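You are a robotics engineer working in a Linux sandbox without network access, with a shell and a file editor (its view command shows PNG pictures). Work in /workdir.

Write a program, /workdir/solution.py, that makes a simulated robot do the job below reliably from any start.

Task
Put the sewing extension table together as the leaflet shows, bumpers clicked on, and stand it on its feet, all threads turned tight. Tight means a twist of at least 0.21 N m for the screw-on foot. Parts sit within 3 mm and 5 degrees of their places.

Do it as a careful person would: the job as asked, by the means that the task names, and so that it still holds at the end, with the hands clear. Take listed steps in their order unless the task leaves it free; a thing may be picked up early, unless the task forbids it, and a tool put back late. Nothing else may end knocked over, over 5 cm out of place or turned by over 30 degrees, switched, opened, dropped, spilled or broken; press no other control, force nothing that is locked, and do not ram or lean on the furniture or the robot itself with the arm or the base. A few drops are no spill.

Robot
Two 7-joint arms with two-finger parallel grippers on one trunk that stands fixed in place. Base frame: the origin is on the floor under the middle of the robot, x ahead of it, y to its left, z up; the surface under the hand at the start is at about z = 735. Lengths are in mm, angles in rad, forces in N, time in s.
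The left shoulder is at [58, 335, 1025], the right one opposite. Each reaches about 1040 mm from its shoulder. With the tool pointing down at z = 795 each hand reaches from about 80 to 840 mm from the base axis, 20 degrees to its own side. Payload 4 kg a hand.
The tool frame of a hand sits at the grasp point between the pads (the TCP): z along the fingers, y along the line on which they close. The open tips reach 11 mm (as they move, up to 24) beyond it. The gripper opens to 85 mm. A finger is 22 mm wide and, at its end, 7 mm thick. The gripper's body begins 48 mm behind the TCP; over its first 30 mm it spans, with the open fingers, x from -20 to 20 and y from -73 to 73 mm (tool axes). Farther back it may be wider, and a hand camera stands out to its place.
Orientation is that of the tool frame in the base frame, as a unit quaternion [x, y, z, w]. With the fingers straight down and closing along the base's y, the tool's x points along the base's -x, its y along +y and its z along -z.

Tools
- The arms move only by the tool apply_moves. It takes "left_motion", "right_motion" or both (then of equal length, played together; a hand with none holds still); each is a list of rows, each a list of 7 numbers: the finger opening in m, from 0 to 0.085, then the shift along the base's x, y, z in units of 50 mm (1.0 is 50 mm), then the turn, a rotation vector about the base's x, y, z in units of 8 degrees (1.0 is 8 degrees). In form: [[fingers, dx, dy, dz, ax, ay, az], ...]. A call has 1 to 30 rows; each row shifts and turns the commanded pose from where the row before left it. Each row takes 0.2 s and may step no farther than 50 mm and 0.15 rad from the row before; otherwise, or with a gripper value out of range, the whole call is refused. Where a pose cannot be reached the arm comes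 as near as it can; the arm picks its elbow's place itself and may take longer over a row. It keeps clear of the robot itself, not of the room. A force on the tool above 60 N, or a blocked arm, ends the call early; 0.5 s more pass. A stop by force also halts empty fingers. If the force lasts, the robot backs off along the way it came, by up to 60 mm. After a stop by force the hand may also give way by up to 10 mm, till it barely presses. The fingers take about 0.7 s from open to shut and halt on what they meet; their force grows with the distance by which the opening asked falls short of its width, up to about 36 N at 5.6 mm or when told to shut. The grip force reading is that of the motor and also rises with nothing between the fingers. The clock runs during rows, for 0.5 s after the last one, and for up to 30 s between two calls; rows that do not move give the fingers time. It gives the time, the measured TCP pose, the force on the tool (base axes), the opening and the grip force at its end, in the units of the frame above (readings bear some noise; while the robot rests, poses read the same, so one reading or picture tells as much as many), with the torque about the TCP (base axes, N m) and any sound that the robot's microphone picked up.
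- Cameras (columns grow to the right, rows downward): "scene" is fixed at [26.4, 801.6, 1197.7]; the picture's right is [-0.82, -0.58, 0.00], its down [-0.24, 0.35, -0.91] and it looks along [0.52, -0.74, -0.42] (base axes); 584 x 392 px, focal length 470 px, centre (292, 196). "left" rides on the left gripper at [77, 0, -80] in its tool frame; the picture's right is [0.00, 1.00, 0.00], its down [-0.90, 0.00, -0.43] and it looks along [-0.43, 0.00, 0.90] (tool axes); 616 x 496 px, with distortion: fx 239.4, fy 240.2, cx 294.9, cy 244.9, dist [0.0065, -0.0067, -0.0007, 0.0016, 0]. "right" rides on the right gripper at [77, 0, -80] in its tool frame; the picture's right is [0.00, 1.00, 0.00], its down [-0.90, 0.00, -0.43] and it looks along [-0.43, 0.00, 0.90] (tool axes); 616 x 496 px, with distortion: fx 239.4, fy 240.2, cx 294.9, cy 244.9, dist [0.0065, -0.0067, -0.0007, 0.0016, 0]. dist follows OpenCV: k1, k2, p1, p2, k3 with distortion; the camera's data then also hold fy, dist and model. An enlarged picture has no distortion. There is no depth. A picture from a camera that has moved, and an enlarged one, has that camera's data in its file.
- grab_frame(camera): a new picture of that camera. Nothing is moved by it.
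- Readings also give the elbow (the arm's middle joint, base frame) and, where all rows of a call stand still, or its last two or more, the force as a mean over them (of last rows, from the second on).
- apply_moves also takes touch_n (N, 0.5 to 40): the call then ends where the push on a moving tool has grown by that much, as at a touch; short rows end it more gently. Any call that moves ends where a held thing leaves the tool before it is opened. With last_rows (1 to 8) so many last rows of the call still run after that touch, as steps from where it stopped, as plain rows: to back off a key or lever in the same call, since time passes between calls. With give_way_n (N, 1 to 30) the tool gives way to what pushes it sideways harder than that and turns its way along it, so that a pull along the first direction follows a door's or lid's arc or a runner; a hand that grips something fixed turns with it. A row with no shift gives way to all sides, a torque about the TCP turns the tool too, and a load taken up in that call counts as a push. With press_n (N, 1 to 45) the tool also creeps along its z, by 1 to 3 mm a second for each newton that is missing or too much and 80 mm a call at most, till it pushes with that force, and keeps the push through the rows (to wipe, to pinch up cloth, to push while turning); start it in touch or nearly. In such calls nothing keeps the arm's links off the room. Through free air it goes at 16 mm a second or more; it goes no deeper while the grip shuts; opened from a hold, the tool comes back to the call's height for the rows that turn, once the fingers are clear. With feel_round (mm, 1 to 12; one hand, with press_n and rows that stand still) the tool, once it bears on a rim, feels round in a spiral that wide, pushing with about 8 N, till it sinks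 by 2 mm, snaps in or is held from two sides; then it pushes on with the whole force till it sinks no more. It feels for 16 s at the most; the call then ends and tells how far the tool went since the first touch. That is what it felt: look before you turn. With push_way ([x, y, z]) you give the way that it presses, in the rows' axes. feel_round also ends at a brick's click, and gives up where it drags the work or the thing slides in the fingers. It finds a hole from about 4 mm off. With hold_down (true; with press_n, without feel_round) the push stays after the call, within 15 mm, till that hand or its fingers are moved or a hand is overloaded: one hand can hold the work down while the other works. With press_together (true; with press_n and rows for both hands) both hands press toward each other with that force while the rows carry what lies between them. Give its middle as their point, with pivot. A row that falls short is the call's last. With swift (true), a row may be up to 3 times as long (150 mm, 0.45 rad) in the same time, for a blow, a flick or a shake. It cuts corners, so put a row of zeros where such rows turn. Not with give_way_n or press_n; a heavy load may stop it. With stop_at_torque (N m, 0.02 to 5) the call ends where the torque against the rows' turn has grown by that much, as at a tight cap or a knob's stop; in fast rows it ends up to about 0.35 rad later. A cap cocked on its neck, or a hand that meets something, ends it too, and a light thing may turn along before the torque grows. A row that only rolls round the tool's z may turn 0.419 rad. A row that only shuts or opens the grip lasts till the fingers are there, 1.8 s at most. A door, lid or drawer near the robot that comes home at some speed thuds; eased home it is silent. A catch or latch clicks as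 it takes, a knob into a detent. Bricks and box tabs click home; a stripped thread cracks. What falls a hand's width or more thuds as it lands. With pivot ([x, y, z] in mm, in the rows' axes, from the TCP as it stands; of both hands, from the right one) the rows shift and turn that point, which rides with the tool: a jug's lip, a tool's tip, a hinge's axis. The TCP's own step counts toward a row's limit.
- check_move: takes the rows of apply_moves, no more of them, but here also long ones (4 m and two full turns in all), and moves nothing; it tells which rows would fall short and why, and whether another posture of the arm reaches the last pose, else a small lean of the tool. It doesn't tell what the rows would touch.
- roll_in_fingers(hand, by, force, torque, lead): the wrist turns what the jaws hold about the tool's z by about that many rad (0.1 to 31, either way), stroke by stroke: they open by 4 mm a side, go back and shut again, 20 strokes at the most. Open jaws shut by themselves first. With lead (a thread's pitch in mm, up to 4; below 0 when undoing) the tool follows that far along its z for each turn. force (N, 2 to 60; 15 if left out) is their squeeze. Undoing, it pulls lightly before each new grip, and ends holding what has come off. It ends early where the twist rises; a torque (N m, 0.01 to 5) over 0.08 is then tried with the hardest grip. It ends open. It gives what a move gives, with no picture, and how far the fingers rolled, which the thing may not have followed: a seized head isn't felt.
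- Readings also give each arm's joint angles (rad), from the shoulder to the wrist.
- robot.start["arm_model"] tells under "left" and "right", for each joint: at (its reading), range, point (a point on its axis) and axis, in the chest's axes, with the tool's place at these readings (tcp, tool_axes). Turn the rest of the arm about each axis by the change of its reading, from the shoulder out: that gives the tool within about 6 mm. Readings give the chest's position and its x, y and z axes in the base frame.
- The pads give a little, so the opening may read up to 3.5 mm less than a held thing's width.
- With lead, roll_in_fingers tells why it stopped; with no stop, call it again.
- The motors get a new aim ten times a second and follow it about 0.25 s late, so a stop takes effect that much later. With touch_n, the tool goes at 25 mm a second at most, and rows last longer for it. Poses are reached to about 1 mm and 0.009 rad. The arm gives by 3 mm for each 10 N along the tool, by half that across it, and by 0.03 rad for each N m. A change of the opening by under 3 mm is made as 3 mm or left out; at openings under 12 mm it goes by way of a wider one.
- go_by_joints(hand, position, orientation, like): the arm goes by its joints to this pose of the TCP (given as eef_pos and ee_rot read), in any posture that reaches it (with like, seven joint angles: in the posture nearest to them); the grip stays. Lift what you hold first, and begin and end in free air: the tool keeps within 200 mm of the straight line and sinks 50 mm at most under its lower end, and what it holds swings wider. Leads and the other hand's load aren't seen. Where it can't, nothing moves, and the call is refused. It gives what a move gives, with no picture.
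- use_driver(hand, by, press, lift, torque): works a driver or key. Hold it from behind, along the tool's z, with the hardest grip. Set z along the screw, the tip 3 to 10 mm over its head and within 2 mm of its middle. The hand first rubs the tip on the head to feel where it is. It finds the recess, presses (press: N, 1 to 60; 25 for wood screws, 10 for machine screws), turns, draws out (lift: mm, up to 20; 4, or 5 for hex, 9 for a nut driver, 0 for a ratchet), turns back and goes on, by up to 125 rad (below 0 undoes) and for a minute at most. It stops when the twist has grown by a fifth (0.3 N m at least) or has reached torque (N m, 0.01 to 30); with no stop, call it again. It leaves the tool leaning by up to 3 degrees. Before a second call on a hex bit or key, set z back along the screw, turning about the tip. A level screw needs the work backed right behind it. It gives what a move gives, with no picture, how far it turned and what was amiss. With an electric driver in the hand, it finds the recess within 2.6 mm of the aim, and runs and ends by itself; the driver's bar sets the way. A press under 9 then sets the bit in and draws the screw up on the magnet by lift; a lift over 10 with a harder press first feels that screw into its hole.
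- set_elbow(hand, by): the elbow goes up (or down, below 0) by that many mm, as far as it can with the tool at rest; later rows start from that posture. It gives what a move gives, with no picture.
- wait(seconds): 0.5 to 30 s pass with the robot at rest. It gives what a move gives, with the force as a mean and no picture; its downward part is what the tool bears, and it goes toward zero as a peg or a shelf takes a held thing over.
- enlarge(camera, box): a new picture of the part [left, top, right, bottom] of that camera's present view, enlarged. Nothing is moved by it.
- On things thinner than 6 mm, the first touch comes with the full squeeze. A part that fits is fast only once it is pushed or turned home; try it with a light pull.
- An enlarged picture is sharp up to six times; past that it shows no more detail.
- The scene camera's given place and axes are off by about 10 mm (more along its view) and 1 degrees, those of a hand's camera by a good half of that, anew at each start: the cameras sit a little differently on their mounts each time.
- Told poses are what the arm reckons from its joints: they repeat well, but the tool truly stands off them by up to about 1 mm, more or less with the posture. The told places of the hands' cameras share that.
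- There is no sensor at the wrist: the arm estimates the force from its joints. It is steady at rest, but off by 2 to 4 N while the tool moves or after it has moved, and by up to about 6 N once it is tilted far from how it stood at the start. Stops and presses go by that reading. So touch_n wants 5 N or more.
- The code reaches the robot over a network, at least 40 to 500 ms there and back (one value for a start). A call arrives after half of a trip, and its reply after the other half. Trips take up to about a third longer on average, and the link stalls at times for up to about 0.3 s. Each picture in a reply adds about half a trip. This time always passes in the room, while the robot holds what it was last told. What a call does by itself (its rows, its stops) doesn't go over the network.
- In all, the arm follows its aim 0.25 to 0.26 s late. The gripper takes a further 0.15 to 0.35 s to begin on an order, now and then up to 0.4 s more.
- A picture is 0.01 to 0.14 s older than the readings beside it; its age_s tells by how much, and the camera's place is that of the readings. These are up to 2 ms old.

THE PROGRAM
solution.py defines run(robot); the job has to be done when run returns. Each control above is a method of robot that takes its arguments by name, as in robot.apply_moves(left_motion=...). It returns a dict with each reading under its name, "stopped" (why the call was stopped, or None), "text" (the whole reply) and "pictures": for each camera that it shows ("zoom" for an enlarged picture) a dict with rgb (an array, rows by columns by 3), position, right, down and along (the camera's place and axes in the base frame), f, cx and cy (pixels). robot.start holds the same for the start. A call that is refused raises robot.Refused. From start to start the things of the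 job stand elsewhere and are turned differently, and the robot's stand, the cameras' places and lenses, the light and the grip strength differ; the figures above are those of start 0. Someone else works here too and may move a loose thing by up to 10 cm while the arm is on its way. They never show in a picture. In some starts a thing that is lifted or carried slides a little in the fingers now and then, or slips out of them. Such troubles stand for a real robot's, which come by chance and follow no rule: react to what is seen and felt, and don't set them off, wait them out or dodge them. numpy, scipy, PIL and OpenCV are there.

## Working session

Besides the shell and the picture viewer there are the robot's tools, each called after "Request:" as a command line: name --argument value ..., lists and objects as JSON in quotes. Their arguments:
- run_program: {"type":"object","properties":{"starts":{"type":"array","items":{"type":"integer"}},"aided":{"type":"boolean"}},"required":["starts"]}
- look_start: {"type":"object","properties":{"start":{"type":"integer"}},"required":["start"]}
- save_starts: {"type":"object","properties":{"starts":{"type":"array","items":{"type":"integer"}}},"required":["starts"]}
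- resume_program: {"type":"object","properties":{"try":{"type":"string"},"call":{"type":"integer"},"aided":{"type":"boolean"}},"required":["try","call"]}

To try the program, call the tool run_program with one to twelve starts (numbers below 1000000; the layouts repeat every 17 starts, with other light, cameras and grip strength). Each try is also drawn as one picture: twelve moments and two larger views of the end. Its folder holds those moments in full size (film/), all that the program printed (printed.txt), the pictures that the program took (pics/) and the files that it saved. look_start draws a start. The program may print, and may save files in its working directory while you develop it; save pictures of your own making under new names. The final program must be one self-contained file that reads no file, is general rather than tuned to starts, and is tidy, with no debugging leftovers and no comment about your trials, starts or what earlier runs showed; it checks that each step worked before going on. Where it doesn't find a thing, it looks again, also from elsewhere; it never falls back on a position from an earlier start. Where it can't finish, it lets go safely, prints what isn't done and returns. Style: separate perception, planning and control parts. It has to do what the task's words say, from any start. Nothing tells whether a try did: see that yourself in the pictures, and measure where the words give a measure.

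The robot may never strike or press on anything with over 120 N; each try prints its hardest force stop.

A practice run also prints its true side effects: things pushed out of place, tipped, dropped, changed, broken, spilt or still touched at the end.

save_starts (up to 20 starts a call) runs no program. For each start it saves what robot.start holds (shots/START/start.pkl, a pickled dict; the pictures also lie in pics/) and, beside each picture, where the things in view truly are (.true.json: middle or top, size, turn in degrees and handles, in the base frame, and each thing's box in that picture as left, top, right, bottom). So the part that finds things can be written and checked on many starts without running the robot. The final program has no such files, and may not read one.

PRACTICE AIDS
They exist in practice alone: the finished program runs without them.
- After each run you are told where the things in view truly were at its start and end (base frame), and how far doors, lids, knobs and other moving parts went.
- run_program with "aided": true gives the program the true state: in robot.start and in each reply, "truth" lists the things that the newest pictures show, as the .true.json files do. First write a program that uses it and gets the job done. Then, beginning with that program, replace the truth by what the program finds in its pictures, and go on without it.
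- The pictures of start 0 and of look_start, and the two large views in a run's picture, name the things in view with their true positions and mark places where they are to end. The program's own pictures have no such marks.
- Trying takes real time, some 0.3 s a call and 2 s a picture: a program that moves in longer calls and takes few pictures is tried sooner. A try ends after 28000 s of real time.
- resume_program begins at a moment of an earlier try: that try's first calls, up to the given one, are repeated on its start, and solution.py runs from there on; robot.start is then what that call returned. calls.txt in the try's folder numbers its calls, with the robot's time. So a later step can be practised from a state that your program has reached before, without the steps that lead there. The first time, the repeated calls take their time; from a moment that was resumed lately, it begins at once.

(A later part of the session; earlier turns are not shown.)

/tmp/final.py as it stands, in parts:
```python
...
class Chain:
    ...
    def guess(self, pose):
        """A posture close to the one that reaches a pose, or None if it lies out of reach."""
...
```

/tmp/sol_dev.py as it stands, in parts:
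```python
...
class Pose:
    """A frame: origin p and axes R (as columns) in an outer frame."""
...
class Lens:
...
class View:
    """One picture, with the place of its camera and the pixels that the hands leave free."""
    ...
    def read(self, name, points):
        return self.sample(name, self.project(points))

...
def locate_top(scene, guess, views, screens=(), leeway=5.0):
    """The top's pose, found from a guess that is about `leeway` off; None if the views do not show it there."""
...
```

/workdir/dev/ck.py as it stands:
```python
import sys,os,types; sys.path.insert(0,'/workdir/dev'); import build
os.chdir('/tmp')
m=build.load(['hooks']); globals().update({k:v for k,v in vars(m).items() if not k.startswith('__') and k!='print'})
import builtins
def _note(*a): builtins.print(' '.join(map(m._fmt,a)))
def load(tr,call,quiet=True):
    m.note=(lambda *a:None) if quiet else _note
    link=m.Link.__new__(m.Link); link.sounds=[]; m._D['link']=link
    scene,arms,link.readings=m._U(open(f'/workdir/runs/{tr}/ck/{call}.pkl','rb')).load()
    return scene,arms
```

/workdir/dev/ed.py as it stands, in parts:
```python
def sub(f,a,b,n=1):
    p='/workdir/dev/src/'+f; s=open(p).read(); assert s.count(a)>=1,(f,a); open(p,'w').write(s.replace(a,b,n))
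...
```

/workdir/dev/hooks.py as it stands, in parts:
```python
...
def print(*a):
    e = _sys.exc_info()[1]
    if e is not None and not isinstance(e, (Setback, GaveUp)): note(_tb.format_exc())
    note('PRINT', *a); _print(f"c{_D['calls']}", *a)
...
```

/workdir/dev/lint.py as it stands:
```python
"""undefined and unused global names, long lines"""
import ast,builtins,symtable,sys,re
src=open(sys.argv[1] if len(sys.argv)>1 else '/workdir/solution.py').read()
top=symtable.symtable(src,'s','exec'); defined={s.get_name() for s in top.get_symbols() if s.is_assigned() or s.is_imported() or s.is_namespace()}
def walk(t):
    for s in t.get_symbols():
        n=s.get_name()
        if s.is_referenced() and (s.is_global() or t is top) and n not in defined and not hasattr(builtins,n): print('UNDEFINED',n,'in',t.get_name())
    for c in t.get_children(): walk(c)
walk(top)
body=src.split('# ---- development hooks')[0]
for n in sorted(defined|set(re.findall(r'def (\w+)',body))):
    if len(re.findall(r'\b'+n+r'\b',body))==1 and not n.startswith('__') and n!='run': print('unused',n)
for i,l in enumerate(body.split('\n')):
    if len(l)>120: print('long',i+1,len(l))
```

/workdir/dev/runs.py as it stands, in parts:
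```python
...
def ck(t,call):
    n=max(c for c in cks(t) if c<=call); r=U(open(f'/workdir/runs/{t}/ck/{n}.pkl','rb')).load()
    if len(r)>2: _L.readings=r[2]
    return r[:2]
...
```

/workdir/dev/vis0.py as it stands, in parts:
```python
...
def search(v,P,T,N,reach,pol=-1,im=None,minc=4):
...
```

View /workdir/runs/034_start402/film.png

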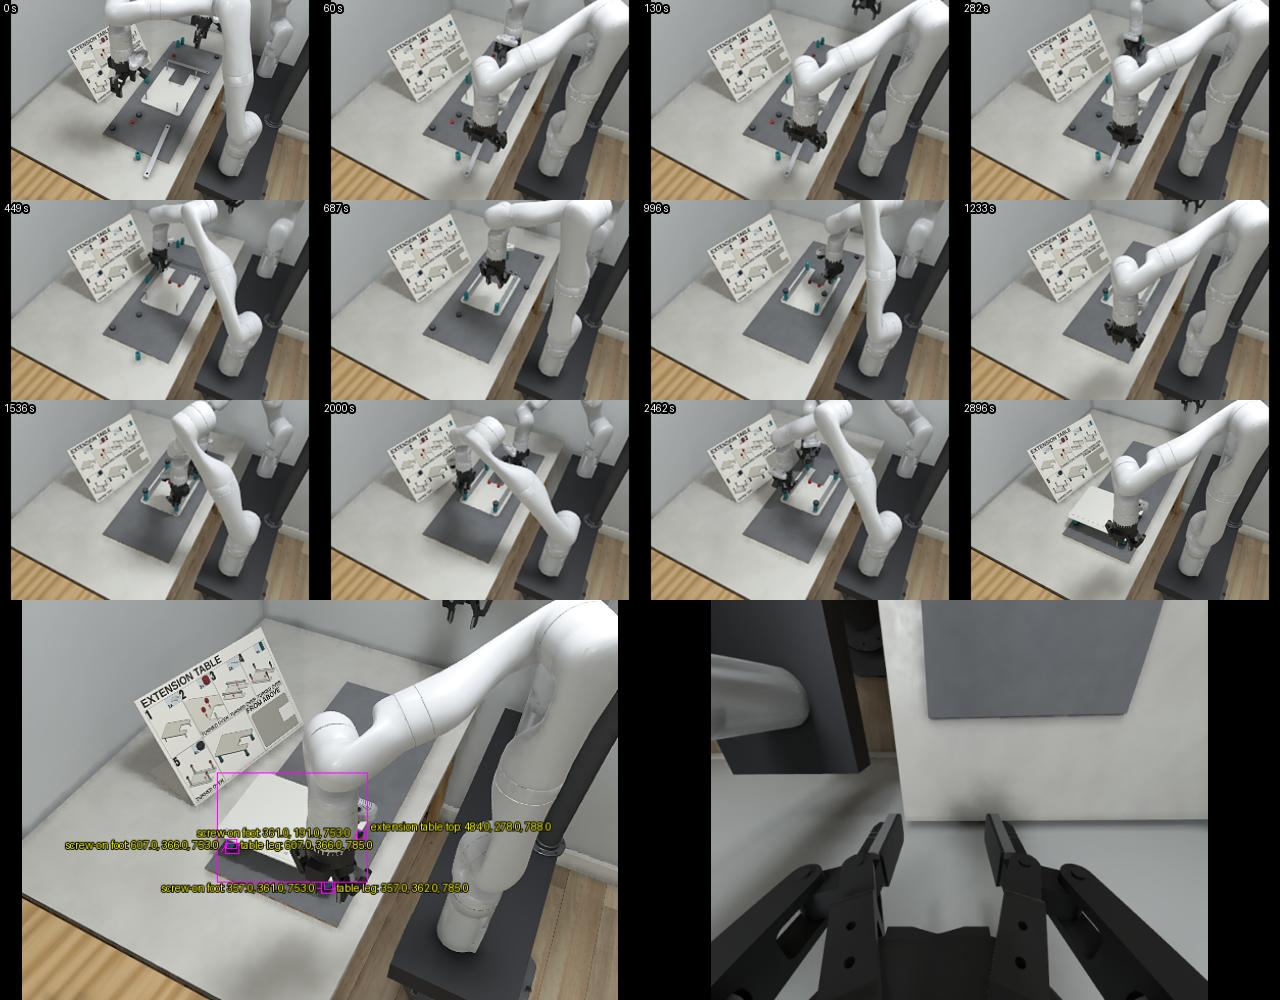

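```bash
cd /workdir; cat dev/src/26_locating.py; grep -h "the top was not found" runs/0[23]*/printed.txt | wc -l; grep -l "the top was not found" runs/0[23]*/printed.txt; uptime
```

```text
# ======================================================================================
# Perception: locating the top and the parts
# ======================================================================================

HOLE_MARK = 0.18
SEAT_TOLERANCE = 2.8
IN_HAND = (3, 0.3, 3, 0.003, 0.1, 0.003)


def locate_top(scene, guess, views, screens=(), leeway=5.0):
    """The top's pose, found from a guess that is about `leeway` off; None if the views do not show it there."""
    attitude, tilt = Pose(R=guess.R), 0.01 if is_on_its_feet(guess) else FIXED
    reaches = [reach for reach in (24, 16, 9, 6, 3, 2, 1, 1) if reach < 3 + 2 * leeway]
    fit = fit_shape(Assembly(scene, attitude), Pose(guess.p), views, reaches,
                    (leeway, leeway, 0.6, tilt, tilt, leeway / 200), screens)
    note("top", fit, (fit.pose.p - guess.p), turn_of(fit.pose.R)[2] / DEG)
    return fit.pose @ attitude if fit.match > 0.6 and fit.count > 25 and fit.doubt < 0.8 else None


def search_top(scene, views, screens=()):
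    """The top's pose, wherever it lies on its face or, once put together, stands; None if it is not found."""
    top = locate_top(scene, scene.top, views, screens, leeway=20)
    top = top or locate_top(scene, find_top(views, scene.board.p[2] + PLATE).pose, views, screens)
    if top is None and scene.is_assembled():
        standing = upside_down(find_top(views, scene.board.p[2] + TABLE_HEIGHT).pose.shifted(-PLATE * Z))
        return locate_top(scene, standing, views, screens)
    return top


def list_loose_parts(scene, views):
    """Notes in the scene the parts that are not accounted for, as far as the views show them."""
    plan = Plan(scene.board, WORK_AREA, 2.0)
    for kind in (BUMPER, LEG, BRACE, FOOT):
        wanted = scene.missing(kind)
        if wanted == 0:
            continue
        fits = find_braces(scene, plan, views) if kind is BRACE else find_round_parts(scene, plan, views, kind, wanted)
        core = np.arange(-115, 116, 5)[:, None] * X if kind is BRACE else np.zeros((1, 3))
        for fit in sorted(fits, key=merit, reverse=True):
            ruled_out = any(length(fit.pose.p - point) < 12 for point in scene.blanks)
            if (scene.missing(kind) and merit(fit) > (GOOD_MERIT if ruled_out else SOME_MERIT)
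                    and gap(scene.things(), fit.pose.put(core)) > 2):
                # From afar, squat parts look much alike however they lie: a closer look will tell.
                scene.loose.append(Part(kind, fit.pose if kind.reversible else Pose(fit.pose.p)))


def closed_end(kind, pose, views, screens):
    """The direction of a part's end without a hole, as far as an end shows; otherwise None."""
    sightings = []
    for end, view in itertools.product((-1, 1), views):
        face = pose.shifted(end * pose.z * kind.height / 2)
        rings = face.put(np.array([1.5, 0.36 * kind.width])[:, None, None] * circle(12))
        squareness = end * face.z @ unit(view.pose.p - face.p)
        covered = hidden(screens, view.pose.p, rings, 0.5)
        if squareness > 0.25 and view.sees(rings).all() and not covered.any():
            middle, rim = np.median(view.read("dark", rings), axis=1)
            sightings.append((squareness, end, abs(middle - rim)))
    if not sightings:
        return None
    _, end, mark = max(sightings)
    note("ends", np.array(sightings).ravel())
    return pose.z * (-end if mark > HOLE_MARK else end)


def upside_down(pose):
    return pose.turned(np.pi * pose.x)


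def examine_round_part(scene, part, views):
    shape, screens = SHAPES[part.kind], scene.things(but=part)

    def best_of(guesses, reaches):
        fits = [(fit_shape(shape, guess, views, reaches, freedom, screens), freedom) for guess, freedom in guesses]
        return max(fits, key=lambda entry: merit(entry[0]))

    fit, _ = best_of([(part.pose, PROPPED), *resting_poses(scene, part.kind, part.pose.p)],
                     (14, 9, 5, 3, 2))
    way = None if part.kind.reversible else closed_end(part.kind, fit.pose, views, screens + scene.surfaces())
    way = fit.pose.z * np.sign(fit.pose.z @ part.pose.z + 1e-9) if way is None else way
    guesses = [(guess if guess.z @ way > 0 else upside_down(guess), freedom)
               for guess, freedom in resting_poses(scene, part.kind, fit.pose.p)]
    fit, freedom = best_of(guesses, (6, 4, 3, 2))
    if merit(fit) < GOOD_MERIT:
        free = fit_shape(shape, fit.pose, views, (6, 4, 3, 2), PROPPED, screens)
        if merit(free) > 1.5 * merit(fit):
            fit, freedom = free, PROPPED
    return fit_shape(shape, fit.pose, views, (2, 1.5), freedom, screens)


def examine_brace(scene, part, views):
    shape, screens = SHAPES[BRACE], scene.things(but=part)
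    fit = fit_shape(shape, part.pose, views, (5, 4, 3, 2, 1.5), (FREE, FREE, 5, 0.3, 0.1, 0.1), screens)
    if abs(fit.pose.x[2]) > 1 * DEG or abs(fit.pose.y[2]) > 6 * DEG:
        return fit
    flat = Pose(fit.pose.p, axes(Z, fit.pose.x))
    return fit_shape(shape, flat, views, (2, 1.5, 1), (FREE, FREE, 2, FIXED, FIXED, 0.1), screens)


def examine(scene, part, views):
    """A loose part's pose as close views show it; None if it is not there."""
    fit = (examine_brace if part.kind is BRACE else examine_round_part)(scene, part, views)
    if merit(fit) < SOME_MERIT or fit.doubt > 2.5:
        return None
    return upside_down(fit.pose) if part.kind.reversible and fit.pose.z[2] < 0 else fit.pose


def locate_load(kind, pose, view):
    """The pose in the tool frame of a held part, which may have slid toward the finger tips."""
    fits = [fit_shape(SHAPES[kind], view.tool @ pose.shifted(slide * Z), [view], (4, 3, 2, 1, 1), IN_HAND)
            for slide in (0, 5, 10)]
    fit = max(fits, key=merit)
    fit.pose = view.tool.inverse() @ fit.pose
    note("in hand", fit)
    return fit.pose


def apparent_shift(kind, camera, before, after):
    """How far a held part, or a brace's front hole, has moved across the line of sight of the hand's camera."""
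    points = max(BRACE_HOLES) * X[None] if kind is BRACE else kind.skin
    eye, start, end = camera.pose(Pose()).p, before.put(points), after.put(points)
    return length(np.cross(end - start, unit(start - eye))).max()


def offset_from_seat(scene, seat, views):
    """How far a part lies from its seat, in the top's frame; None if it does not show there."""
    pose = scene.top @ seat.pose
    screens = placed([solid for other in scene.seats if other.filled and other is not seat
                      for solid in placed(other.kind.solids, other.pose)], scene.top)
    fit = fit_shape(SHAPES[seat.kind], pose, views, (8, 5, 3, 2, 1), (0.4, 0.4, 10, 0.005, 0.005, 0.005), screens)
    note("seat", seat.kind.name, fit, pose.take(fit.pose.p))
    return pose.take(fit.pose.p) if merit(fit) > SOME_MERIT else None


def is_seated(scene, seat, views):
    """Whether a part shows on its seat. One that is still to be driven home may stand higher."""
    offset = offset_from_seat(scene, seat, views)
    highest = SEAT_TOLERANCE + (0 if seat.home else seat.kind.drive)
    return offset is not None and length(level(offset)) < SEAT_TOLERANCE and -4 < offset[2] < highest
1
runs/034_start402/printed.txt
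 09:00:12 up 1 day,  7:17,  0 users,  load average: 0.00, 0.00, 0.00
```

```bash
cd /workdir; python3 - <<'EOF'
import glob,re
# match of the top in the look after the first tip (table on its side)
for f in sorted(glob.glob('runs/03[0-4]*/log.txt')+glob.glob('runs/02[5-9]*/log.txt')):
    L=open(f).read().split('\n'); out=[]
    for l in L:
        m=re.search(r' top <\[\s*([-\d.]+)\s+([-\d.]+)\s+([-\d.]+)\s*\].* m([\d.]+) c([\d.]+) n(\d+)',l)
        if m and float(m[3])>840 and float(m[3])<870: out.append((m[4],m[5],m[6]))
    if out: print(f,out)
EOF
```

```text
runs/033_start400/log.txt [('0.86', '6.3', '1223')]
runs/033_start401/log.txt [('0.89', '6.0', '1104')]
runs/033_start403/log.txt [('0.82', '5.4', '1005')]
runs/033_start404/log.txt [('0.74', '4.8', '787')]
runs/033_start405/log.txt [('0.87', '5.6', '1200')]
runs/033_start406/log.txt [('0.79', '6.0', '870')]
runs/033_start407/log.txt [('0.80', '5.5', '1261')]
runs/033_start408/log.txt [('0.81', '7.3', '1055')]
runs/033_start409/log.txt [('0.83', '5.6', '1063')]
runs/034_start402/log.txt [('0.56', '2.8', '745'), ('0.57', '2.9', '757'), ('0.71', '3.7', '947')]
```

```bash
cd /workdir; cat dev/runs.py | head -30; cat > /tmp/side.py <<'EOF'
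import sys,glob,re; sys.path.insert(0,'/workdir/dev')
exec(open('/workdir/dev/ck.py').read())
import runs
def views(tr,a,b,arms):
    import pickle,cv2
    out=[]
    for n in range(a,b):
        o=pickle.load(open(f'/workdir/runs/{tr}/views/{n}.pkl','rb'))
        v=View.__new__(View); v.rgb=cv2.imdecode(o['rgb'],1); v.lens=Lens.__new__(Lens); vars(v.lens).update(o['lens'])
        v.camera=[x for x in arms if x.side==o['side']][0].camera
        v.told=Pose(*o['told']); v.opening=o['opening']; v.other_hand=(Pose(*o['other'][:2]),o['other'][2]); v.channels={}; out.append(v)
    return out
for tr in ['034_start402','033_start400','033_start404','033_start406','033_start407']:
    L=[l for l in open(f'/workdir/runs/{tr}/log.txt') if 'CHECKPOINT' in l][-3:]
    cv=[tuple(map(int,re.search(r' c(\d+) v(\d+) ',l).groups())) for l in L]
    scene,arms=load(tr,cv[1][0],quiet=False)
    print(tr,cv,scene.top.z.round(2))
    for c,v in cv:
        vs=views(tr,v-11,v,arms)
        for lw in (5,20): locate_top(scene,scene.top,vs,(),lw)
EOF
timeout 500 python3 /tmp/side.py 2>&1 | cut -c1-160
```

```text
"""loading views and checkpoints of a try"""
import sys,os; sys.path.insert(0,'/workdir/dev')
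from data import *
def rview(t,n,cams=None):
    o=pickle.load(open(f'/workdir/runs/{t}/views/{n}.pkl','rb'))
    if cams is not None and o['side'] in cams: c=cams[o['side']]
    else:
        c=Camera.__new__(Camera); c.mount=Pose(*o['cam'][0]); c.error=Pose(*o['cam'][1]); c.white=o['cam'][2]
        if cams is not None: cams[o['side']]=c
    v=mkview(o,c); v.side=o['side']; v.by=o['by']; v.load=o['load']; return v
def nviews(t): return len(glob.glob(f'/workdir/runs/{t}/views/*.pkl'))
class _L: readings=None
class U(pickle.Unpickler):
    def persistent_load(s,i):
        if i=='L': return _L
        return getattr(S,i[1:]) if i[0]=='C' else {k.name:k for k in KINDS}[i[1:]]
def cks(t): return sorted(int(os.path.basename(f)[:-4]) for f in glob.glob(f'/workdir/runs/{t}/ck/*.pkl'))
def ck(t,call):
    n=max(c for c in cks(t) if c<=call); r=U(open(f'/workdir/runs/{t}/ck/{n}.pkl','rb')).load()
    if len(r)>2: _L.readings=r[2]
    return r[:2]
def show(t,ns,out,cols=3,scale=1.0):
    vs=[rview(t,n) for n in ns]; montage([bgr(v) for v in vs],cols,f'/workdir/view/{out}.png',[f'{n} {v.side} {v.by}' for n,v in zip(ns,vs)],scale)
if __name__=='__main__':
    show(sys.argv[1],[int(x) for x in sys.argv[4:]],'v',int(sys.argv[2]),float(sys.argv[3]))
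034_start402 [(1027, 95), (1099, 119), (1139, 131)] [-0.02  0.99 -0.16]
top <[485.11 125.45 854.08] tilt [ 0. -0.] m0.12 c0.0 n156 d0.55> [-2.94 -1.24  0.21] -0.43
top <[498.2  125.72 853.97] tilt [-0. -0.] m0.13 c0.0 n173 d0.54> [10.15 -0.97  0.1 ] -0.42
top <[488.03 126.72 854.42] tilt [-0.  0.] m0.72 c3.9 n960 d0.27> [-0.01  0.03  0.55] 0.03
top <[488.03 126.74 854.42] tilt [-0.  0.] m0.72 c3.8 n958 d0.27> [-0.02  0.05  0.56] 0.02
top <[491.41 128.73 853.93] tilt [ 0. -0.] m0.04 c0.0 n51 d0.62> [3.36 2.05 0.07] -0.28
top <[493.51 129.35 853.9 ] tilt [ 0. -0.] m0.04 c0.0 n52 d0.56> [5.47 2.66 0.03] -1.01
033_start400 [(778, 231), (817, 243), (856, 255)] [-0.04  0.99 -0.16]
top <[371.4  177.6  853.05] tilt [-0. -0.] m0.10 c0.0 n116 d0.50> [ 2.43  1.07 -0.16] 0.51
top <[375.56 179.45 853.14] tilt [-0.  0.] m0.08 c0.0 n97 d0.51> [ 6.6   2.92 -0.07] 0.27
top <[368.97 176.53 853.31] tilt [ 0. -0.] m0.85 c6.2 n1218 d0.22> [0.01 0.   0.1 ] 0.00
top <[368.97 176.53 853.31] tilt [ 0. -0.] m0.85 c6.2 n1218 d0.22> [0.01 0.   0.1 ] 0.00
top <[367.   176.21 853.19] tilt [ 0. -0.] m0.07 c0.0 n71 d0.54> [-1.97 -0.32 -0.03] 0.38
top <[361.54 181.81 853.2 ] tilt [ 0. -0.] m0.06 c0.0 n63 d0.53> [-7.43  5.28 -0.01] -1.73
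033_start404 [(784, 228), (823, 239), (860, 250)] [-0.01  0.99 -0.16]
top <[547.84 239.29 854.08] tilt [-0. -0.] m0.10 c0.0 n109 d0.72> [-0.11 -3.43  0.44] -0.47
top <[534.52 239.36 854.01] tilt [-0. -0.] m0.12 c0.0 n118 d0.66> [-13.43  -3.37   0.37] -0.56
top <[547.95 242.75 853.95] tilt [0. 0.] m0.74 c4.8 n790 d0.29> [0.   0.03 0.32] -0.00
top <[547.95 242.75 853.95] tilt [0. 0.] m0.74 c4.8 n790 d0.29> [0.   0.03 0.32] -0.00
top <[543.27 243.39 853.56] tilt [-0. -0.] m0.06 c0.0 n63 d0.63> [-4.68  0.67 -0.08] -0.29
top <[544.49 241.08 853.57] tilt [-0.  0.] m0.06 c0.0 n60 d0.61> [-3.46 -1.64 -0.07] 1.61
033_start406 [(1005, 307), (1044, 318), (1084, 330)] [ 0.01  0.99 -0.16]
top <[566.67  85.27 854.14] tilt [-0.  0.] m0.27 c0.2 n317 d0.51> [ 5.05 -1.11  1.02] -0.20
top <[553.45  85.44 854.19] tilt [-0. -0.] m0.26 c0.2 n311 d0.58> [-8.17 -0.94  1.07] -0.19
top <[561.62  86.41 853.49] tilt [0. 0.] m0.80 c6.2 n884 d0.30> [0.01 0.03 0.38] 0.01
top <[561.62  86.41 853.49] tilt [0. 0.] m0.80 c6.2 n884 d0.30> [0.01 0.03 0.37] 0.01
top <[561.93  87.22 853.26] tilt [ 0. -0.] m0.06 c0.0 n63 d0.59> [0.32 0.84 0.15] -0.02
top <[550.39  89.19 853.27] tilt [0. 0.] m0.08 c0.0 n85 d0.50> [-11.23   2.81   0.16] -1.05
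033_start407 [(884, 267), (925, 279), (964, 291)] [-0.    0.99 -0.16]
top <[424.09  95.2  852.87] tilt [0. 0.] m0.10 c0.0 n114 d0.65> [ 3.99 -1.46 -0.02] -0.13
top <[424.43  95.39 852.77] tilt [-0.  0.] m0.10 c0.0 n123 d0.59> [ 4.34 -1.27 -0.11] 0.02
top <[420.11  96.65 853.07] tilt [ 0. -0.] m0.79 c5.4 n1252 d0.22> [ 0.02 -0.01  0.19] 0.00
top <[420.11  96.65 853.07] tilt [ 0. -0.] m0.79 c5.4 n1251 d0.22> [ 0.02 -0.01  0.19] 0.00
top <[419.66  95.87 852.91] tilt [-0.  0.] m0.04 c0.0 n48 d0.69> [-0.43 -0.78  0.03] 0.52
top <[421.89 106.21 852.98] tilt [-0.  0.] m0.06 c0.0 n69 d0.71> [1.79 9.56 0.1 ] -1.89
```

```bash
cd /workdir; cat > /tmp/e.py <<'EOF'
import sys; sys.path.insert(0,'/workdir/dev')
from ed import *
sub('26_locating.py','''    return fit.pose @ attitude if fit.match > 0.6 and fit.count > 25 and fit.doubt < 0.8 else None
''','''    least_match = 0.6 if abs(guess.z[2]) > 0.9 else 0.45    # on its side, the top's edges are faint
    return fit.pose @ attitude if fit.match > least_match and fit.count > 25 and fit.doubt < 0.8 else None
''')
EOF
python3 /tmp/e.py; cat dev/final.py; python3 dev/final.py; python3 dev/lint.py solution.py; wc -l solution.py; grep -n "note(\|checkpoint\|pickle\|open(\|tru(" solution.py; cp solution.py dev/final_035.py
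```

```text
"""final.py -> solution.py without note()/checkpoint() lines"""
import ast,sys
sys.path.insert(0,'/workdir/dev'); import build
src=build.source(); L=src.split('\n'); drop=set()
for n in ast.walk(ast.parse(src)):
    if isinstance(n,ast.Expr) and isinstance(n.value,ast.Call) and getattr(n.value.func,'id','') in('note','checkpoint'):
        drop|=set(range(n.lineno-1,n.end_lineno))
src='\n'.join(l for i,l in enumerate(L) if i not in drop); compile(src,'s','exec')
out=sys.argv[1] if len(sys.argv)>1 else '/workdir/solution.py'
open(out,'w').write(src); print(len(src.split('\n')),'lines')
# locals that are set and never read
for f in ast.walk(ast.parse(src)):
    if isinstance(f,ast.FunctionDef):
        st={n.id for n in ast.walk(f) if isinstance(n,ast.Name) and isinstance(n.ctx,ast.Store)}|{a.arg for a in f.args.args}
        ld={n.id for n in ast.walk(f) if isinstance(n,ast.Name) and isinstance(n.ctx,ast.Load)}
        if st-ld-{'_','self'}: print('unread',f.name,st-ld-{'_','self'})
2798 lines
2797 solution.py
536:    def note(self, picture, tool):
2056:            self.camera.note(picture, self.pose)
```

Request:
run_program --starts '[410,411,412,413,414,415,416,419,420,421]'

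```text
start 410: the program ran to its end; ended at 2150 s after 1017 calls; force stops 0; side effects: none; picture: runs/035_start410/film.png
truly, at the start (base frame, mm): extension table top middle [430.0, -50.0, 778.0], turned -90.0 degrees; table brace middle [587.0, -6.0, 748.0], turned -91.0 degrees; table brace middle [430.0, -255.0, 748.0], turned 1.0 degrees; table leg middle [304.0, 376.0, 758.0], turned -38.0 degrees; table leg middle [471.0, -488.0, 758.0], turned -122.0 degrees; table leg middle [588.0, 306.0, 767.0], turned 47.0 degrees; table leg middle [597.0, -292.0, 767.0], turned -89.0 degrees; red bumper middle [292.0, 273.0, 752.0], turned -132.0 degrees; red bumper middle [317.0, -428.0, 752.0], turned 174.0 degrees; screw-on foot middle [422.0, 145.0, 753.0], turned 109.0 degrees; screw-on foot middle [567.0, -394.0, 753.0], turned 50.0 degrees; screw-on foot middle [273.0, 226.0, 753.0], turned -80.0 degrees; screw-on foot middle [387.0, -366.0, 753.0], turned 71.0 degrees; assembly board middle [430.0, -50.0, 739.0], turned -90.0 degrees; leaflet middle [758.0, -74.0, 868.0], turned -93.0 degrees
truly, at the end (base frame, mm): extension table top middle [407.0, 226.0, 788.0], turned -179.0 degrees; table brace middle [405.0, 311.0, 812.0], turned 1.0 degrees; table leg middle [283.0, 139.0, 785.0], turned -112.0 degrees; table leg middle [533.0, 142.0, 785.0], turned 108.0 degrees; table leg middle [280.0, 310.0, 785.0], turned 162.0 degrees; red bumper middle [368.0, 253.0, 807.0], turned 8.0 degrees; screw-on foot middle [533.0, 143.0, 753.0], turned -132.0 degrees; screw-on foot middle [280.0, 309.0, 753.0], turned -52.0 degrees; screw-on foot middle [283.0, 139.0, 753.0], turned 99.0 degrees
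Trying again: the right hand was stopped on its way: stopped (right hand): the held thing left the tool; the commanded pose is now the measured one.
Trying again: the foot slid in the fingers.
Done: the table is put together and stands on its feet.

start 411: the program ran to its end; ended at 2062 s after 864 calls; force stops 0; side effects: none; picture: runs/035_start411/film.png
truly, at the start (base frame, mm): extension table top middle [436.0, 92.0, 778.0], turned -89.0 degrees; table brace middle [383.0, 310.0, 748.0], turned -173.0 degrees; table brace middle [583.0, -311.0, 748.0], turned -86.0 degrees; table leg middle [589.0, 446.0, 767.0], turned 101.0 degrees; table leg middle [437.0, -339.0, 758.0], turned -83.0 degrees; table leg middle [591.0, 258.0, 767.0], turned 15.0 degrees; table leg middle [275.0, -58.0, 767.0], turned 156.0 degrees; red bumper middle [280.0, 97.0, 752.0], turned -67.0 degrees; red bumper middle [252.0, -92.0, 743.0], turned 153.0 degrees; screw-on foot middle [396.0, 461.0, 753.0], turned 150.0 degrees; screw-on foot middle [600.0, 86.0, 753.0], turned 73.0 degrees; screw-on foot middle [455.0, 488.0, 753.0], turned 6.0 degrees; screw-on foot middle [492.0, -300.0, 753.0], turned -141.0 degrees; assembly board middle [436.0, 92.0, 739.0], turned -89.0 degrees; leaflet middle [765.0, 87.0, 868.0], turned -82.0 degrees
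truly, at the end (base frame, mm): extension table top middle [413.0, 283.0, 788.0], turned -179.0 degrees; table brace middle [411.0, 367.0, 812.0], turned -179.0 degrees; table leg middle [537.0, 370.0, 785.0], turned 1.0 degrees; table leg middle [539.0, 201.0, 785.0], turned -83.0 degrees; table leg middle [288.0, 196.0, 785.0], turned 180.0 degrees; table leg middle [286.0, 366.0, 785.0], turned -65.0 degrees; screw-on foot middle [287.0, 366.0, 753.0], turned -115.0 degrees; screw-on foot middle [537.0, 370.0, 753.0], turned -115.0 degrees; screw-on foot middle [289.0, 196.0, 753.0], turned -16.0 degrees; screw-on foot middle [539.0, 200.0, 753.0], turned -101.0 degrees
Done: the table is put together and stands on its feet.

start 412: the program ran to its end; ended at 1873 s after 857 calls; force stops 0; side effects: none; picture: runs/035_start412/film.png
truly, at the start (base frame, mm): extension table top middle [490.0, 94.0, 778.0], turned -91.0 degrees; table brace middle [494.0, 299.0, 748.0], turned -2.0 degrees; table brace middle [486.0, -111.0, 748.0], turned 0.0 degrees; table leg middle [545.0, 463.0, 767.0], turned -78.0 degrees; table leg middle [346.0, -24.0, 767.0], turned 142.0 degrees; table leg middle [492.0, 445.0, 767.0], turned -37.0 degrees; table leg middle [502.0, -184.0, 767.0], turned 139.0 degrees; red bumper middle [349.0, 158.0, 752.0], turned -144.0 degrees; red bumper middle [630.0, 7.0, 752.0], turned -172.0 degrees; screw-on foot middle [434.0, 541.0, 744.0], turned 73.0 degrees; screw-on foot middle [338.0, -167.0, 753.0], turned -115.0 degrees; screw-on foot middle [378.0, 431.0, 753.0], turned -134.0 degrees; screw-on foot middle [375.0, -255.0, 753.0], turned 101.0 degrees; assembly board middle [490.0, 94.0, 739.0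], turned -91.0 degrees; leaflet middle [816.0, 168.0, 868.0], turned -84.0 degrees
truly, at the end (base frame, mm): extension table top middle [473.0, 285.0, 788.0], turned 179.0 degrees; table brace middle [476.0, 371.0, 812.0], turned -1.0 degrees; table leg middle [601.0, 367.0, 785.0], turned 170.0 degrees; table leg middle [346.0, 203.0, 785.0], turned -12.0 degrees; table leg middle [595.0, 197.0, 785.0], turned 96.0 degrees; table leg middle [350.0, 373.0, 785.0], turned -71.0 degrees; screw-on foot middle [346.0, 203.0, 753.0], turned -83.0 degrees; screw-on foot middle [596.0, 197.0, 753.0], turned -83.0 degrees; screw-on foot middle [600.0, 367.0, 753.0], turned -72.0 degrees; screw-on foot middle [350.0, 373.0, 753.0], turned -160.0 degrees
Done: the table is put together and stands on its feet.

start 413: the program ran to its end; ended at 2071 s after 870 calls; force stops 0; side effects: none; picture: runs/035_start413/film.png
truly, at the start (base frame, mm): extension table top middle [506.0, 54.0, 778.0], turned 0.0 degrees; table brace middle [480.0, 305.0, 748.0], turned -1.0 degrees; table brace middle [480.0, -105.0, 748.0], turned 1.0 degrees; table leg middle [586.0, 521.0, 758.0], turned -70.0 degrees; table leg middle [478.0, -289.0, 767.0], turned -128.0 degrees; table leg middle [630.0, 470.0, 767.0], turned -4.0 degrees; table leg middle [599.0, -339.0, 758.0], turned -100.0 degrees; red bumper middle [606.0, 367.0, 752.0], turned 176.0 degrees; red bumper middle [494.0, -160.0, 752.0], turned -148.0 degrees; screw-on foot middle [647.0, 216.0, 753.0], turned -103.0 degrees; screw-on foot middle [608.0, -240.0, 753.0], turned -73.0 degrees; screw-on foot middle [303.0, 201.0, 750.0], turned 109.0 degrees; screw-on foot middle [658.0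, -164.0, 750.0], turned -128.0 degrees; assembly board middle [480.0, 100.0, 739.0], turned -90.0 degrees; leaflet middle [865.0, 176.0, 868.0], turned -103.0 degrees
truly, at the end (base frame, mm): extension table top middle [510.0, 349.0, 788.0], turned 0.0 degrees; table brace middle [511.0, 264.0, 812.0], turned -180.0 degrees; table leg middle [386.0, 264.0, 785.0], turned 55.0 degrees; table leg middle [635.0, 434.0, 785.0], turned 99.0 degrees; table leg middle [636.0, 265.0, 785.0], turned 123.0 degrees; table leg middle [385.0, 433.0, 785.0], turned 145.0 degrees; screw-on foot middle [636.0, 265.0, 753.0], turned -32.0 degrees; screw-on foot middle [385.0, 434.0, 753.0], turned -140.0 degrees; screw-on foot middle [635.0, 435.0, 753.0], turned 24.0 degrees; screw-on foot middle [386.0, 264.0, 753.0], turned -167.0 degrees
Trying again: the left hand cannot reach there.
Done: the table is put together and stands on its feet.

start 414: the program ran to its end; ended at 2160 s after 867 calls; force stops 0; side effects: none; picture: runs/035_start414/film.png
truly, at the start (base frame, mm): extension table top middle [385.0, -36.0, 778.0], turned -89.0 degrees; table brace middle [507.0, 279.0, 748.0], turned 92.0 degrees; table brace middle [550.0, -365.0, 748.0], turned 74.0 degrees; table leg middle [276.0, 155.0, 767.0], turned 33.0 degrees; table leg middle [526.0, -101.0, 767.0], turned 175.0 degrees; table leg middle [255.0, 418.0, 758.0], turned -65.0 degrees; table leg middle [349.0, -250.0, 767.0], turned 4.0 degrees; red bumper middle [231.0, 235.0, 752.0], turned 68.0 degrees; red bumper middle [261.0, -279.0, 752.0], turned -137.0 degrees; screw-on foot middle [434.0, 251.0, 753.0], turned 28.0 degrees; screw-on foot middle [534.0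, -161.0, 753.0], turned 155.0 degrees; screw-on foot middle [314.0, 229.0, 753.0], turned 60.0 degrees; screw-on foot middle [379.0, -333.0, 753.0], turned 127.0 degrees; leaflet middle [732.0, 95.0, 868.0], turned -93.0 degrees; assembly board middle [385.0, -36.0, 739.0], turned -89.0 degrees
truly, at the end (base frame, mm): extension table top middle [358.0, 210.0, 788.0], turned -178.0 degrees; table brace middle [355.0, 295.0, 812.0], turned 2.0 degrees; table leg middle [230.0, 291.0, 785.0], turned 103.0 degrees; table leg middle [486.0, 129.0, 785.0], turned 38.0 degrees; table leg middle [236.0, 121.0, 785.0], turned -83.0 degrees; screw-on foot middle [236.0, 121.0, 753.0], turned -1.0 degrees; screw-on foot middle [231.0, 291.0, 753.0], turned -110.0 degrees; screw-on foot middle [486.0, 129.0, 753.0], turned 133.0 degrees
Done: the table is put together and stands on its feet.

start 415: the program ran to its end; ended at 2566 s after 1198 calls; force stops 0; side effects: none; picture: runs/035_start415/film.png
truly, at the start (base frame, mm): extension table top middle [400.0, 102.0, 778.0], turned -18.0 degrees; table brace middle [386.0, 290.0, 748.0], turned 0.0 degrees; table brace middle [392.0, -120.0, 748.0], turned 2.0 degrees; table leg middle [400.0, 337.0, 767.0], turned 28.0 degrees; table leg middle [523.0, -219.0, 767.0], turned 67.0 degrees; table leg middle [340.0, 353.0, 767.0], turned 74.0 degrees; table leg middle [358.0, -167.0, 767.0], turned -173.0 degrees; red bumper middle [245.0, 442.0, 752.0], turned 127.0 degrees; red bumper middle [525.0, -273.0, 752.0], turned 42.0 degrees; screw-on foot middle [531.0, 494.0, 750.0], turned 91.0 degrees; screw-on foot middle [388.0, -325.0, 749.0], turned 29.0 degrees; screw-on foot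 middle [360.0, 408.0, 753.0], turned 14.0 degrees; screw-on foot middle [266.0, -232.0, 753.0], turned 116.0 degrees; assembly board middle [389.0, 85.0, 739.0], turned -89.0 degrees; leaflet middle [742.0, -22.0, 868.0], turned -95.0 degrees
truly, at the end (base frame, mm): extension table top middle [401.0, 104.0, 778.0], turned -19.0 degrees; table brace middle [428.0, 183.0, 754.0], turned -19.0 degrees; table brace middle [374.0, 23.0, 754.0], turned 161.0 degrees; table leg middle [492.0, -17.0, 781.0], turned -34.0 degrees; table leg middle [309.0, 224.0, 781.0], turned 113.0 degrees; table leg middle [546.0, 144.0, 781.0], turned 35.0 degrees; table leg middle [255.0, 64.0, 781.0], turned 114.0 degrees; red bumper middle [446.0, 118.0, 758.0], turned 92.0 degrees; red bumper middle [428.0, 65.0, 758.0], turned 115.0 degrees; screw-on foot middle [310.0, 224.0, 818.0], turned 10.0 degrees; screw-on foot middle [389.0, -326.0, 749.0], turned 28.0 degrees; screw-on foot middle [546.0, 144.0, 818.0], turned -172.0 degrees; screw-on foot middle [267.0, -232.0, 753.0], turned 116.0 degrees
Trying again: the left hand was stopped on its way: stopped (left hand): the held thing left the tool; the commanded pose is now the measured one.
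Trying again: the bumper slipped out of the fingers.
Trying again: the right hand was stopped on its way: stopped (right hand): the held thing left the tool; the commanded pose is now the measured one.
Trying again: the brace slipped out of the fingers.
Trying again: the leg did not go on.
Trying again: the leg slid in the fingers.
Trying again: no free way for the left hand.
Trying again: no free way for the left hand.
Trying again: no free way for the left hand.
Trying again: no free way for the left hand.
Trying again: no free way for the left hand.
Trying again: no free way for the left hand.
Trying again: no free way for the left hand.
Trying again: no free way for the left hand.
Trying again: no free way for the left hand.
Trying again: no free way for the left hand.
Trying again: no free way for the left hand.
Trying again: no free way for the left hand.
Trying again: no free way for the left hand.
Trying again: no free way for the left hand.
Trying again: no free way for the left hand.
Trying again: no free way for the left hand.
Trying again: no free way for the left hand.
Trying again: no free way for the left hand.
Trying again: the left hand was stopped on its way: stopped (left hand): the held thing left the tool; the commanded pose is now the measured one.
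Trying again: no free way for the left hand.
Trying again: no free way for the left hand.
Trying again: no free way for the left hand.
Trying again: no free way for the left hand.
Trying again: no free way for the left hand.
Trying again: no free way for the left hand.
Giving up: too many setbacks, the last being that no free way for the left hand.
Not done: foot not fitted (2 of 4); foot not driven home (2 of 4); the table does not stand on its feet.

start 416: the program ran to its end; ended at 2376 s after 1120 calls; force stops 0; side effects: none; picture: runs/035_start416/film.png
truly, at the start (base frame, mm): extension table top middle [460.0, 43.0, 778.0], turned 180.0 degrees; table brace middle [378.0, 304.0, 748.0], turned -1.0 degrees; table brace middle [380.0, -106.0, 748.0], turned 1.0 degrees; table leg middle [333.0, 416.0, 767.0], turned 5.0 degrees; table leg middle [478.0, -276.0, 767.0], turned 2.0 degrees; table leg middle [400.0, 253.0, 767.0], turned 46.0 degrees; table leg middle [260.0, -199.0, 767.0], turned -3.0 degrees; red bumper middle [289.0, 447.0, 752.0], turned 85.0 degrees; red bumper middle [326.0, -165.0, 752.0], turned 63.0 degrees; screw-on foot middle [446.0, 492.0, 753.0], turned 87.0 degrees; screw-on foot middle [536.0, -268.0, 753.0], turned -61.0 degrees; screw-on foot middle [513.0, 532.0, 744.0], turned 119.0 degrees; screw-on foot middle [314.0, -335.0, 744.0], turned 29.0 degrees; assembly board middle [379.0, 99.0, 739.0], turned -90.0 degrees; leaflet middle [746.0, 136.0, 868.0], turned -87.0 degrees
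truly, at the end (base frame, mm): extension table top middle [398.0, 288.0, 788.0], turned 180.0 degrees; table brace middle [398.0, 373.0, 812.0], turned 0.0 degrees; table leg middle [273.0, 374.0, 785.0], turned -110.0 degrees; table leg middle [271.0, 204.0, 785.0], turned -15.0 degrees; table leg middle [522.0, 202.0, 785.0], turned 48.0 degrees; screw-on foot middle [273.0, 373.0, 753.0], turned -148.0 degrees; screw-on foot middle [272.0, 203.0, 753.0], turned 83.0 degrees; screw-on foot middle [522.0, 202.0, 753.0], turned 138.0 degrees
Looking again: the left camera could not be calibrated.
Looking again: the left camera could not be calibrated.
Trying again: the brace slid in the fingers.
Trying again: no free way for the left hand.
Trying again: no free way for the left hand.
Trying again: the left hand was stopped on its way: stopped (left hand): the held thing left the tool; the commanded pose is now the measured one.
Trying again: the fingers missed the foot.
Done: the table is put together and stands on its feet.

start 419: the program ran to its end; ended at 2184 s after 868 calls; force stops 0; side effects: none; picture: runs/035_start419/film.png
truly, at the start (base frame, mm): extension table top middle [470.0, 39.0, 778.0], turned -89.0 degrees; table brace middle [367.0, 399.0, 748.0], turned 96.0 degrees; table brace middle [473.0, -166.0, 748.0], turned 2.0 degrees; table leg middle [425.0, 473.0, 758.0], turned 161.0 degrees; table leg middle [580.0, -349.0, 767.0], turned -156.0 degrees; table leg middle [609.0, 50.0, 767.0], turned -78.0 degrees; table leg middle [593.0, -309.0, 767.0], turned 91.0 degrees; red bumper middle [543.0, 322.0, 752.0], turned 9.0 degrees; red bumper middle [577.0, -218.0, 752.0], turned -128.0 degrees; screw-on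 foot middle [609.0, 394.0, 753.0], turned 41.0 degrees; screw-on foot middle [345.0, -325.0, 753.0], turned -164.0 degrees; screw-on foot middle [537.0, 269.0, 753.0], turned 64.0 degrees; screw-on foot middle [309.0, -60.0, 753.0], turned -87.0 degrees; assembly board middle [470.0, 39.0, 739.0], turned -89.0 degrees
truly, at the end (base frame, mm): extension table top middle [481.0, 281.0, 788.0], turned -179.0 degrees; table brace middle [480.0, 367.0, 812.0], turned 1.0 degrees; table leg middle [607.0, 199.0, 785.0], turned -84.0 degrees; table leg middle [358.0, 195.0, 785.0], turned -97.0 degrees; table leg middle [605.0, 368.0, 785.0], turned -100.0 degrees; table leg middle [353.0, 364.0, 785.0], turned 14.0 degrees; screw-on foot middle [358.0, 194.0, 753.0], turned -30.0 degrees; screw-on foot middle [354.0, 364.0, 753.0], turned -31.0 degrees; screw-on foot middle [607.0, 198.0, 753.0], turned -102.0 degrees; screw-on foot middle [604.0, 368.0, 753.0], turned 14.0 degrees
Trying again: the leg slid in the fingers.
Done: the table is put together and stands on its feet.

start 420: the program ran to its end; ended at 2028 s after 870 calls; force stops 0; side effects: none; picture: runs/035_start420/film.png
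truly, at the start (base frame, mm): extension table top middle [434.0, 51.0, 778.0], turned -91.0 degrees; table brace middle [436.0, 256.0, 748.0], turned -2.0 degrees; table brace middle [432.0, -154.0, 748.0], turned 0.0 degrees; table leg middle [484.0, 326.0, 767.0], turned 66.0 degrees; table leg middle [276.0, -8.0, 767.0], turned -102.0 degrees; table leg middle [591.0, 154.0, 767.0], turned -68.0 degrees; table leg middle [507.0, -383.0, 745.0], turned -1.0 degrees; red bumper middle [274.0, 331.0, 752.0], turned -91.0 degrees; red bumper middle [477.0, -193.0, 752.0], turned -116.0 degrees; screw-on foot middle [321.0, 307.0, 753.0], turned 113.0 degrees; screw-on foot middle [581.0, -41.0, 753.0], turned -24.0 degrees; screw-on foot middle [419.0, 433.0, 753.0], turned 32.0 degrees; screw-on foot middle [423.0, -355.0, 750.0], turned 61.0 degrees; assembly board middle [434.0, 51.0, 739.0], turned -91.0 degrees; leaflet middle [786.0, 13.0, 868.0], turned -73.0 degrees
truly, at the end (base frame, mm): extension table top middle [420.0, 289.0, 788.0], turned 179.0 degrees; table brace middle [422.0, 374.0, 812.0], turned -1.0 degrees; table leg middle [294.0, 206.0, 785.0], turned 97.0 degrees; table leg middle [544.0, 201.0, 785.0], turned 123.0 degrees; table leg middle [297.0, 376.0, 785.0], turned 80.0 degrees; screw-on foot middle [294.0, 206.0, 753.0], turned -128.0 degrees; screw-on foot middle [544.0, 202.0, 753.0], turned -145.0 degrees; screw-on foot middle [297.0, 376.0, 753.0], turned 174.0 degrees
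Done: the table is put together and stands on its feet.

start 421: the program ran to its end; ended at 1910 s after 937 calls; force stops 0; side effects: none; picture: runs/035_start421/film.png
truly, at the start (base frame, mm): extension table top middle [596.0, 105.0, 778.0], turned 81.0 degrees; table brace middle [367.0, 467.0, 748.0], turned -87.0 degrees; table brace middle [368.0, 23.0, 748.0], turned 92.0 degrees; table leg middle [589.0, 345.0, 767.0], turned 168.0 degrees; table leg middle [586.0, -245.0, 767.0], turned 60.0 degrees; table leg middle [479.0, 522.0, 767.0], turned -98.0 degrees; table leg middle [603.0, -169.0, 767.0], turned 80.0 degrees; red bumper middle [709.0, 325.0, 744.0], turned 88.0 degrees; red bumper middle [533.0, -237.0, 752.0], turned 24.0 degrees; screw-on foot middle [377.0, 232.0, 753.0], turned -136.0 degrees; screw-on foot middle [660.0, -247.0, 753.0], turned 98.0 degrees; screw-on foot middle [669.0, 412.0, 753.0], turned 76.0 degrees; screw-on foot middle [554.0, -169.0, 753.0], turned 81.0 degrees; assembly board middle [530.0, 150.0, 739.0], turned -90.0 degrees
truly, at the end (base frame, mm): extension table top middle [546.0, 393.0, 788.0], turned -180.0 degrees; table brace middle [547.0, 478.0, 812.0], turned -180.0 degrees; table leg middle [422.0, 478.0, 785.0], turned 99.0 degrees; table leg middle [671.0, 309.0, 785.0], turned 125.0 degrees; table leg middle [421.0, 309.0, 785.0], turned 63.0 degrees; screw-on foot middle [421.0, 478.0, 753.0], turned -131.0 degrees; screw-on foot middle [421.0, 308.0, 753.0], turned 59.0 degrees; screw-on foot middle [671.0, 309.0, 753.0], turned -106.0 degrees
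Trying again: the fingers missed the foot.
Done: the table is put together and stands on its feet.
```

```bash
cd /workdir; cmp solution.py dev/final_035.py && echo same; grep -c "no free way" runs/*/printed.txt | grep -v ":0"; ls runs/035_start415; ls runs/035_start415/pics | wc -l; ls runs/035_start415/pics | tail -5; cat runs/035_start415/calls.txt | awk '{print $1,$2,$4}' | sed -n 560,760p | paste - - - - - -
```

```text
same
runs/011_start6/printed.txt:2
runs/035_start415/printed.txt:25
runs/035_start416/printed.txt:2
calls.txt
film
film.png
pics
printed.txt
solution.py
844
994_right.png
996_right.json
996_right.png
999_right.json
999_right.png
560 1168.8 apply_moves	561 1172.4 go_by_joints	562 1175.0 go_by_joints	563 1175.3 grab_frame	564 1177.6 go_by_joints	565 1178.0 grab_frame
566 1180.3 go_by_joints	567 1180.8 grab_frame	568 1183.2 go_by_joints	569 1183.6 grab_frame	570 1186.6 go_by_joints	571 1187.0 grab_frame
572 1189.4 go_by_joints	573 1189.7 grab_frame	574 1194.7 go_by_joints	575 1197.1 go_by_joints	576 1197.5 grab_frame	577 1199.8 go_by_joints
578 1200.3 grab_frame	579 1202.4 go_by_joints	580 1202.8 grab_frame	581 1205.2 go_by_joints	582 1205.6 grab_frame	583 1208.2 go_by_joints
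584 1208.6 grab_frame	585 1211.0 go_by_joints	586 1211.3 grab_frame	587 1215.3 go_by_joints	588 1225.0 apply_moves	589 1227.7 go_by_joints
590 1228.1 enlarge	591 1229.9 apply_moves	592 1230.3 enlarge	593 1231.7 apply_moves	594 1232.1 enlarge	595 1234.0 apply_moves
596 1238.5 apply_moves	597 1238.9 grab_frame	598 1240.8 apply_moves	599 1241.3 enlarge	600 1243.4 apply_moves	601 1246.6 go_by_joints
602 1247.0 enlarge	603 1247.6 grab_frame	604 1250.2 apply_moves	605 1250.7 grab_frame	606 1252.0 apply_moves	607 1252.4 grab_frame
608 1253.0 enlarge	609 1255.8 apply_moves	610 1258.5 apply_moves	611 1260.2 apply_moves	612 1261.6 apply_moves	613 1263.2 apply_moves
614 1263.5 grab_frame	615 1264.2 enlarge	616 1267.7 go_by_joints	617 1270.6 go_by_joints	618 1272.1 apply_moves	619 1274.7 go_by_joints
620 1275.1 enlarge	621 1277.0 apply_moves	622 1277.4 enlarge	623 1278.9 apply_moves	624 1279.3 enlarge	625 1281.1 apply_moves
626 1285.7 apply_moves	627 1286.0 grab_frame	628 1288.3 apply_moves	629 1288.7 enlarge	630 1290.7 apply_moves	631 1297.5 go_by_joints
632 1297.9 enlarge	633 1298.5 grab_frame	634 1301.1 apply_moves	635 1301.6 grab_frame	636 1303.0 apply_moves	637 1303.5 grab_frame
638 1304.8 apply_moves	639 1305.3 grab_frame	640 1306.6 apply_moves	641 1307.0 grab_frame	642 1308.3 apply_moves	643 1308.7 enlarge
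644 1311.4 apply_moves	645 1314.2 apply_moves	646 1316.1 apply_moves	647 1318.2 apply_moves	648 1319.8 apply_moves	649 1320.2 grab_frame
650 1320.8 enlarge	651 1325.0 go_by_joints	652 1325.5 enlarge	653 1327.3 apply_moves	654 1327.7 enlarge	655 1329.2 apply_moves
656 1329.6 enlarge	657 1331.5 apply_moves	658 1336.0 apply_moves	659 1336.5 grab_frame	660 1338.4 apply_moves	661 1338.8 enlarge
662 1340.8 apply_moves	663 1345.5 go_by_joints	664 1345.9 enlarge	665 1346.5 grab_frame	666 1349.1 apply_moves	667 1349.6 grab_frame
668 1350.9 apply_moves	669 1351.3 grab_frame	670 1351.9 enlarge	671 1354.5 wait	672 1355.9 apply_moves	673 1357.2 apply_moves
674 1360.7 go_by_joints	675 1367.4 apply_moves	676 1369.1 apply_moves	677 1370.8 apply_moves	678 1380.5 go_by_joints	679 1382.7 go_by_joints
680 1383.1 grab_frame	681 1385.5 go_by_joints	682 1385.9 grab_frame	683 1388.2 go_by_joints	684 1388.5 grab_frame	685 1390.8 go_by_joints
686 1391.2 grab_frame	687 1394.5 go_by_joints	688 1394.9 grab_frame	689 1397.3 go_by_joints	690 1397.7 grab_frame	691 1402.6 go_by_joints
692 1405.5 go_by_joints	693 1405.9 grab_frame	694 1408.3 go_by_joints	695 1408.8 grab_frame	696 1410.9 go_by_joints	697 1411.3 grab_frame
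698 1413.6 go_by_joints	699 1414.0 grab_frame	700 1416.8 go_by_joints	701 1417.1 grab_frame	702 1419.6 go_by_joints	703 1420.0 grab_frame
704 1424.3 go_by_joints	705 1434.8 go_by_joints	706 1435.2 enlarge	707 1437.1 apply_moves	708 1437.4 enlarge	709 1439.1 apply_moves
710 1439.5 enlarge	711 1441.4 apply_moves	712 1446.0 apply_moves	713 1446.4 grab_frame	714 1448.0 apply_moves	715 1448.4 enlarge
716 1450.5 apply_moves	717 1454.6 go_by_joints	718 1455.0 enlarge	719 1455.7 grab_frame	720 1458.4 apply_moves	721 1458.8 grab_frame
722 1460.1 apply_moves	723 1460.6 grab_frame	724 1461.2 enlarge	725 1464.0 apply_moves	726 1466.7 apply_moves	727 1468.4 apply_moves
728 1470.5 apply_moves	729 1472.0 apply_moves	730 1472.3 grab_frame	731 1473.0 enlarge	732 1476.6 go_by_joints	733 1479.2 go_by_joints
734 1480.3 apply_moves	735 1483.0 go_by_joints	736 1483.4 enlarge	737 1485.8 apply_moves	738 1486.2 enlarge	739 1488.4 apply_moves
740 1488.8 enlarge	741 1499.7 go_by_joints	742 1505.3 apply_moves	743 1505.7 grab_frame	744 1507.3 apply_moves	745 1507.7 enlarge
746 1509.8 apply_moves	747 1516.4 wait	748 1517.9 apply_moves	749 1524.6 wait	750 1526.1 apply_moves	751 1532.8 wait
752 1534.2 apply_moves	753 1537.9 go_by_joints	754 1540.5 go_by_joints	755 1540.8 grab_frame	756 1543.2 go_by_joints	757 1543.6 grab_frame
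758 1546.6 go_by_joints	759 1547.0 grab_frame	760 1549.9 go_by_joints			
```

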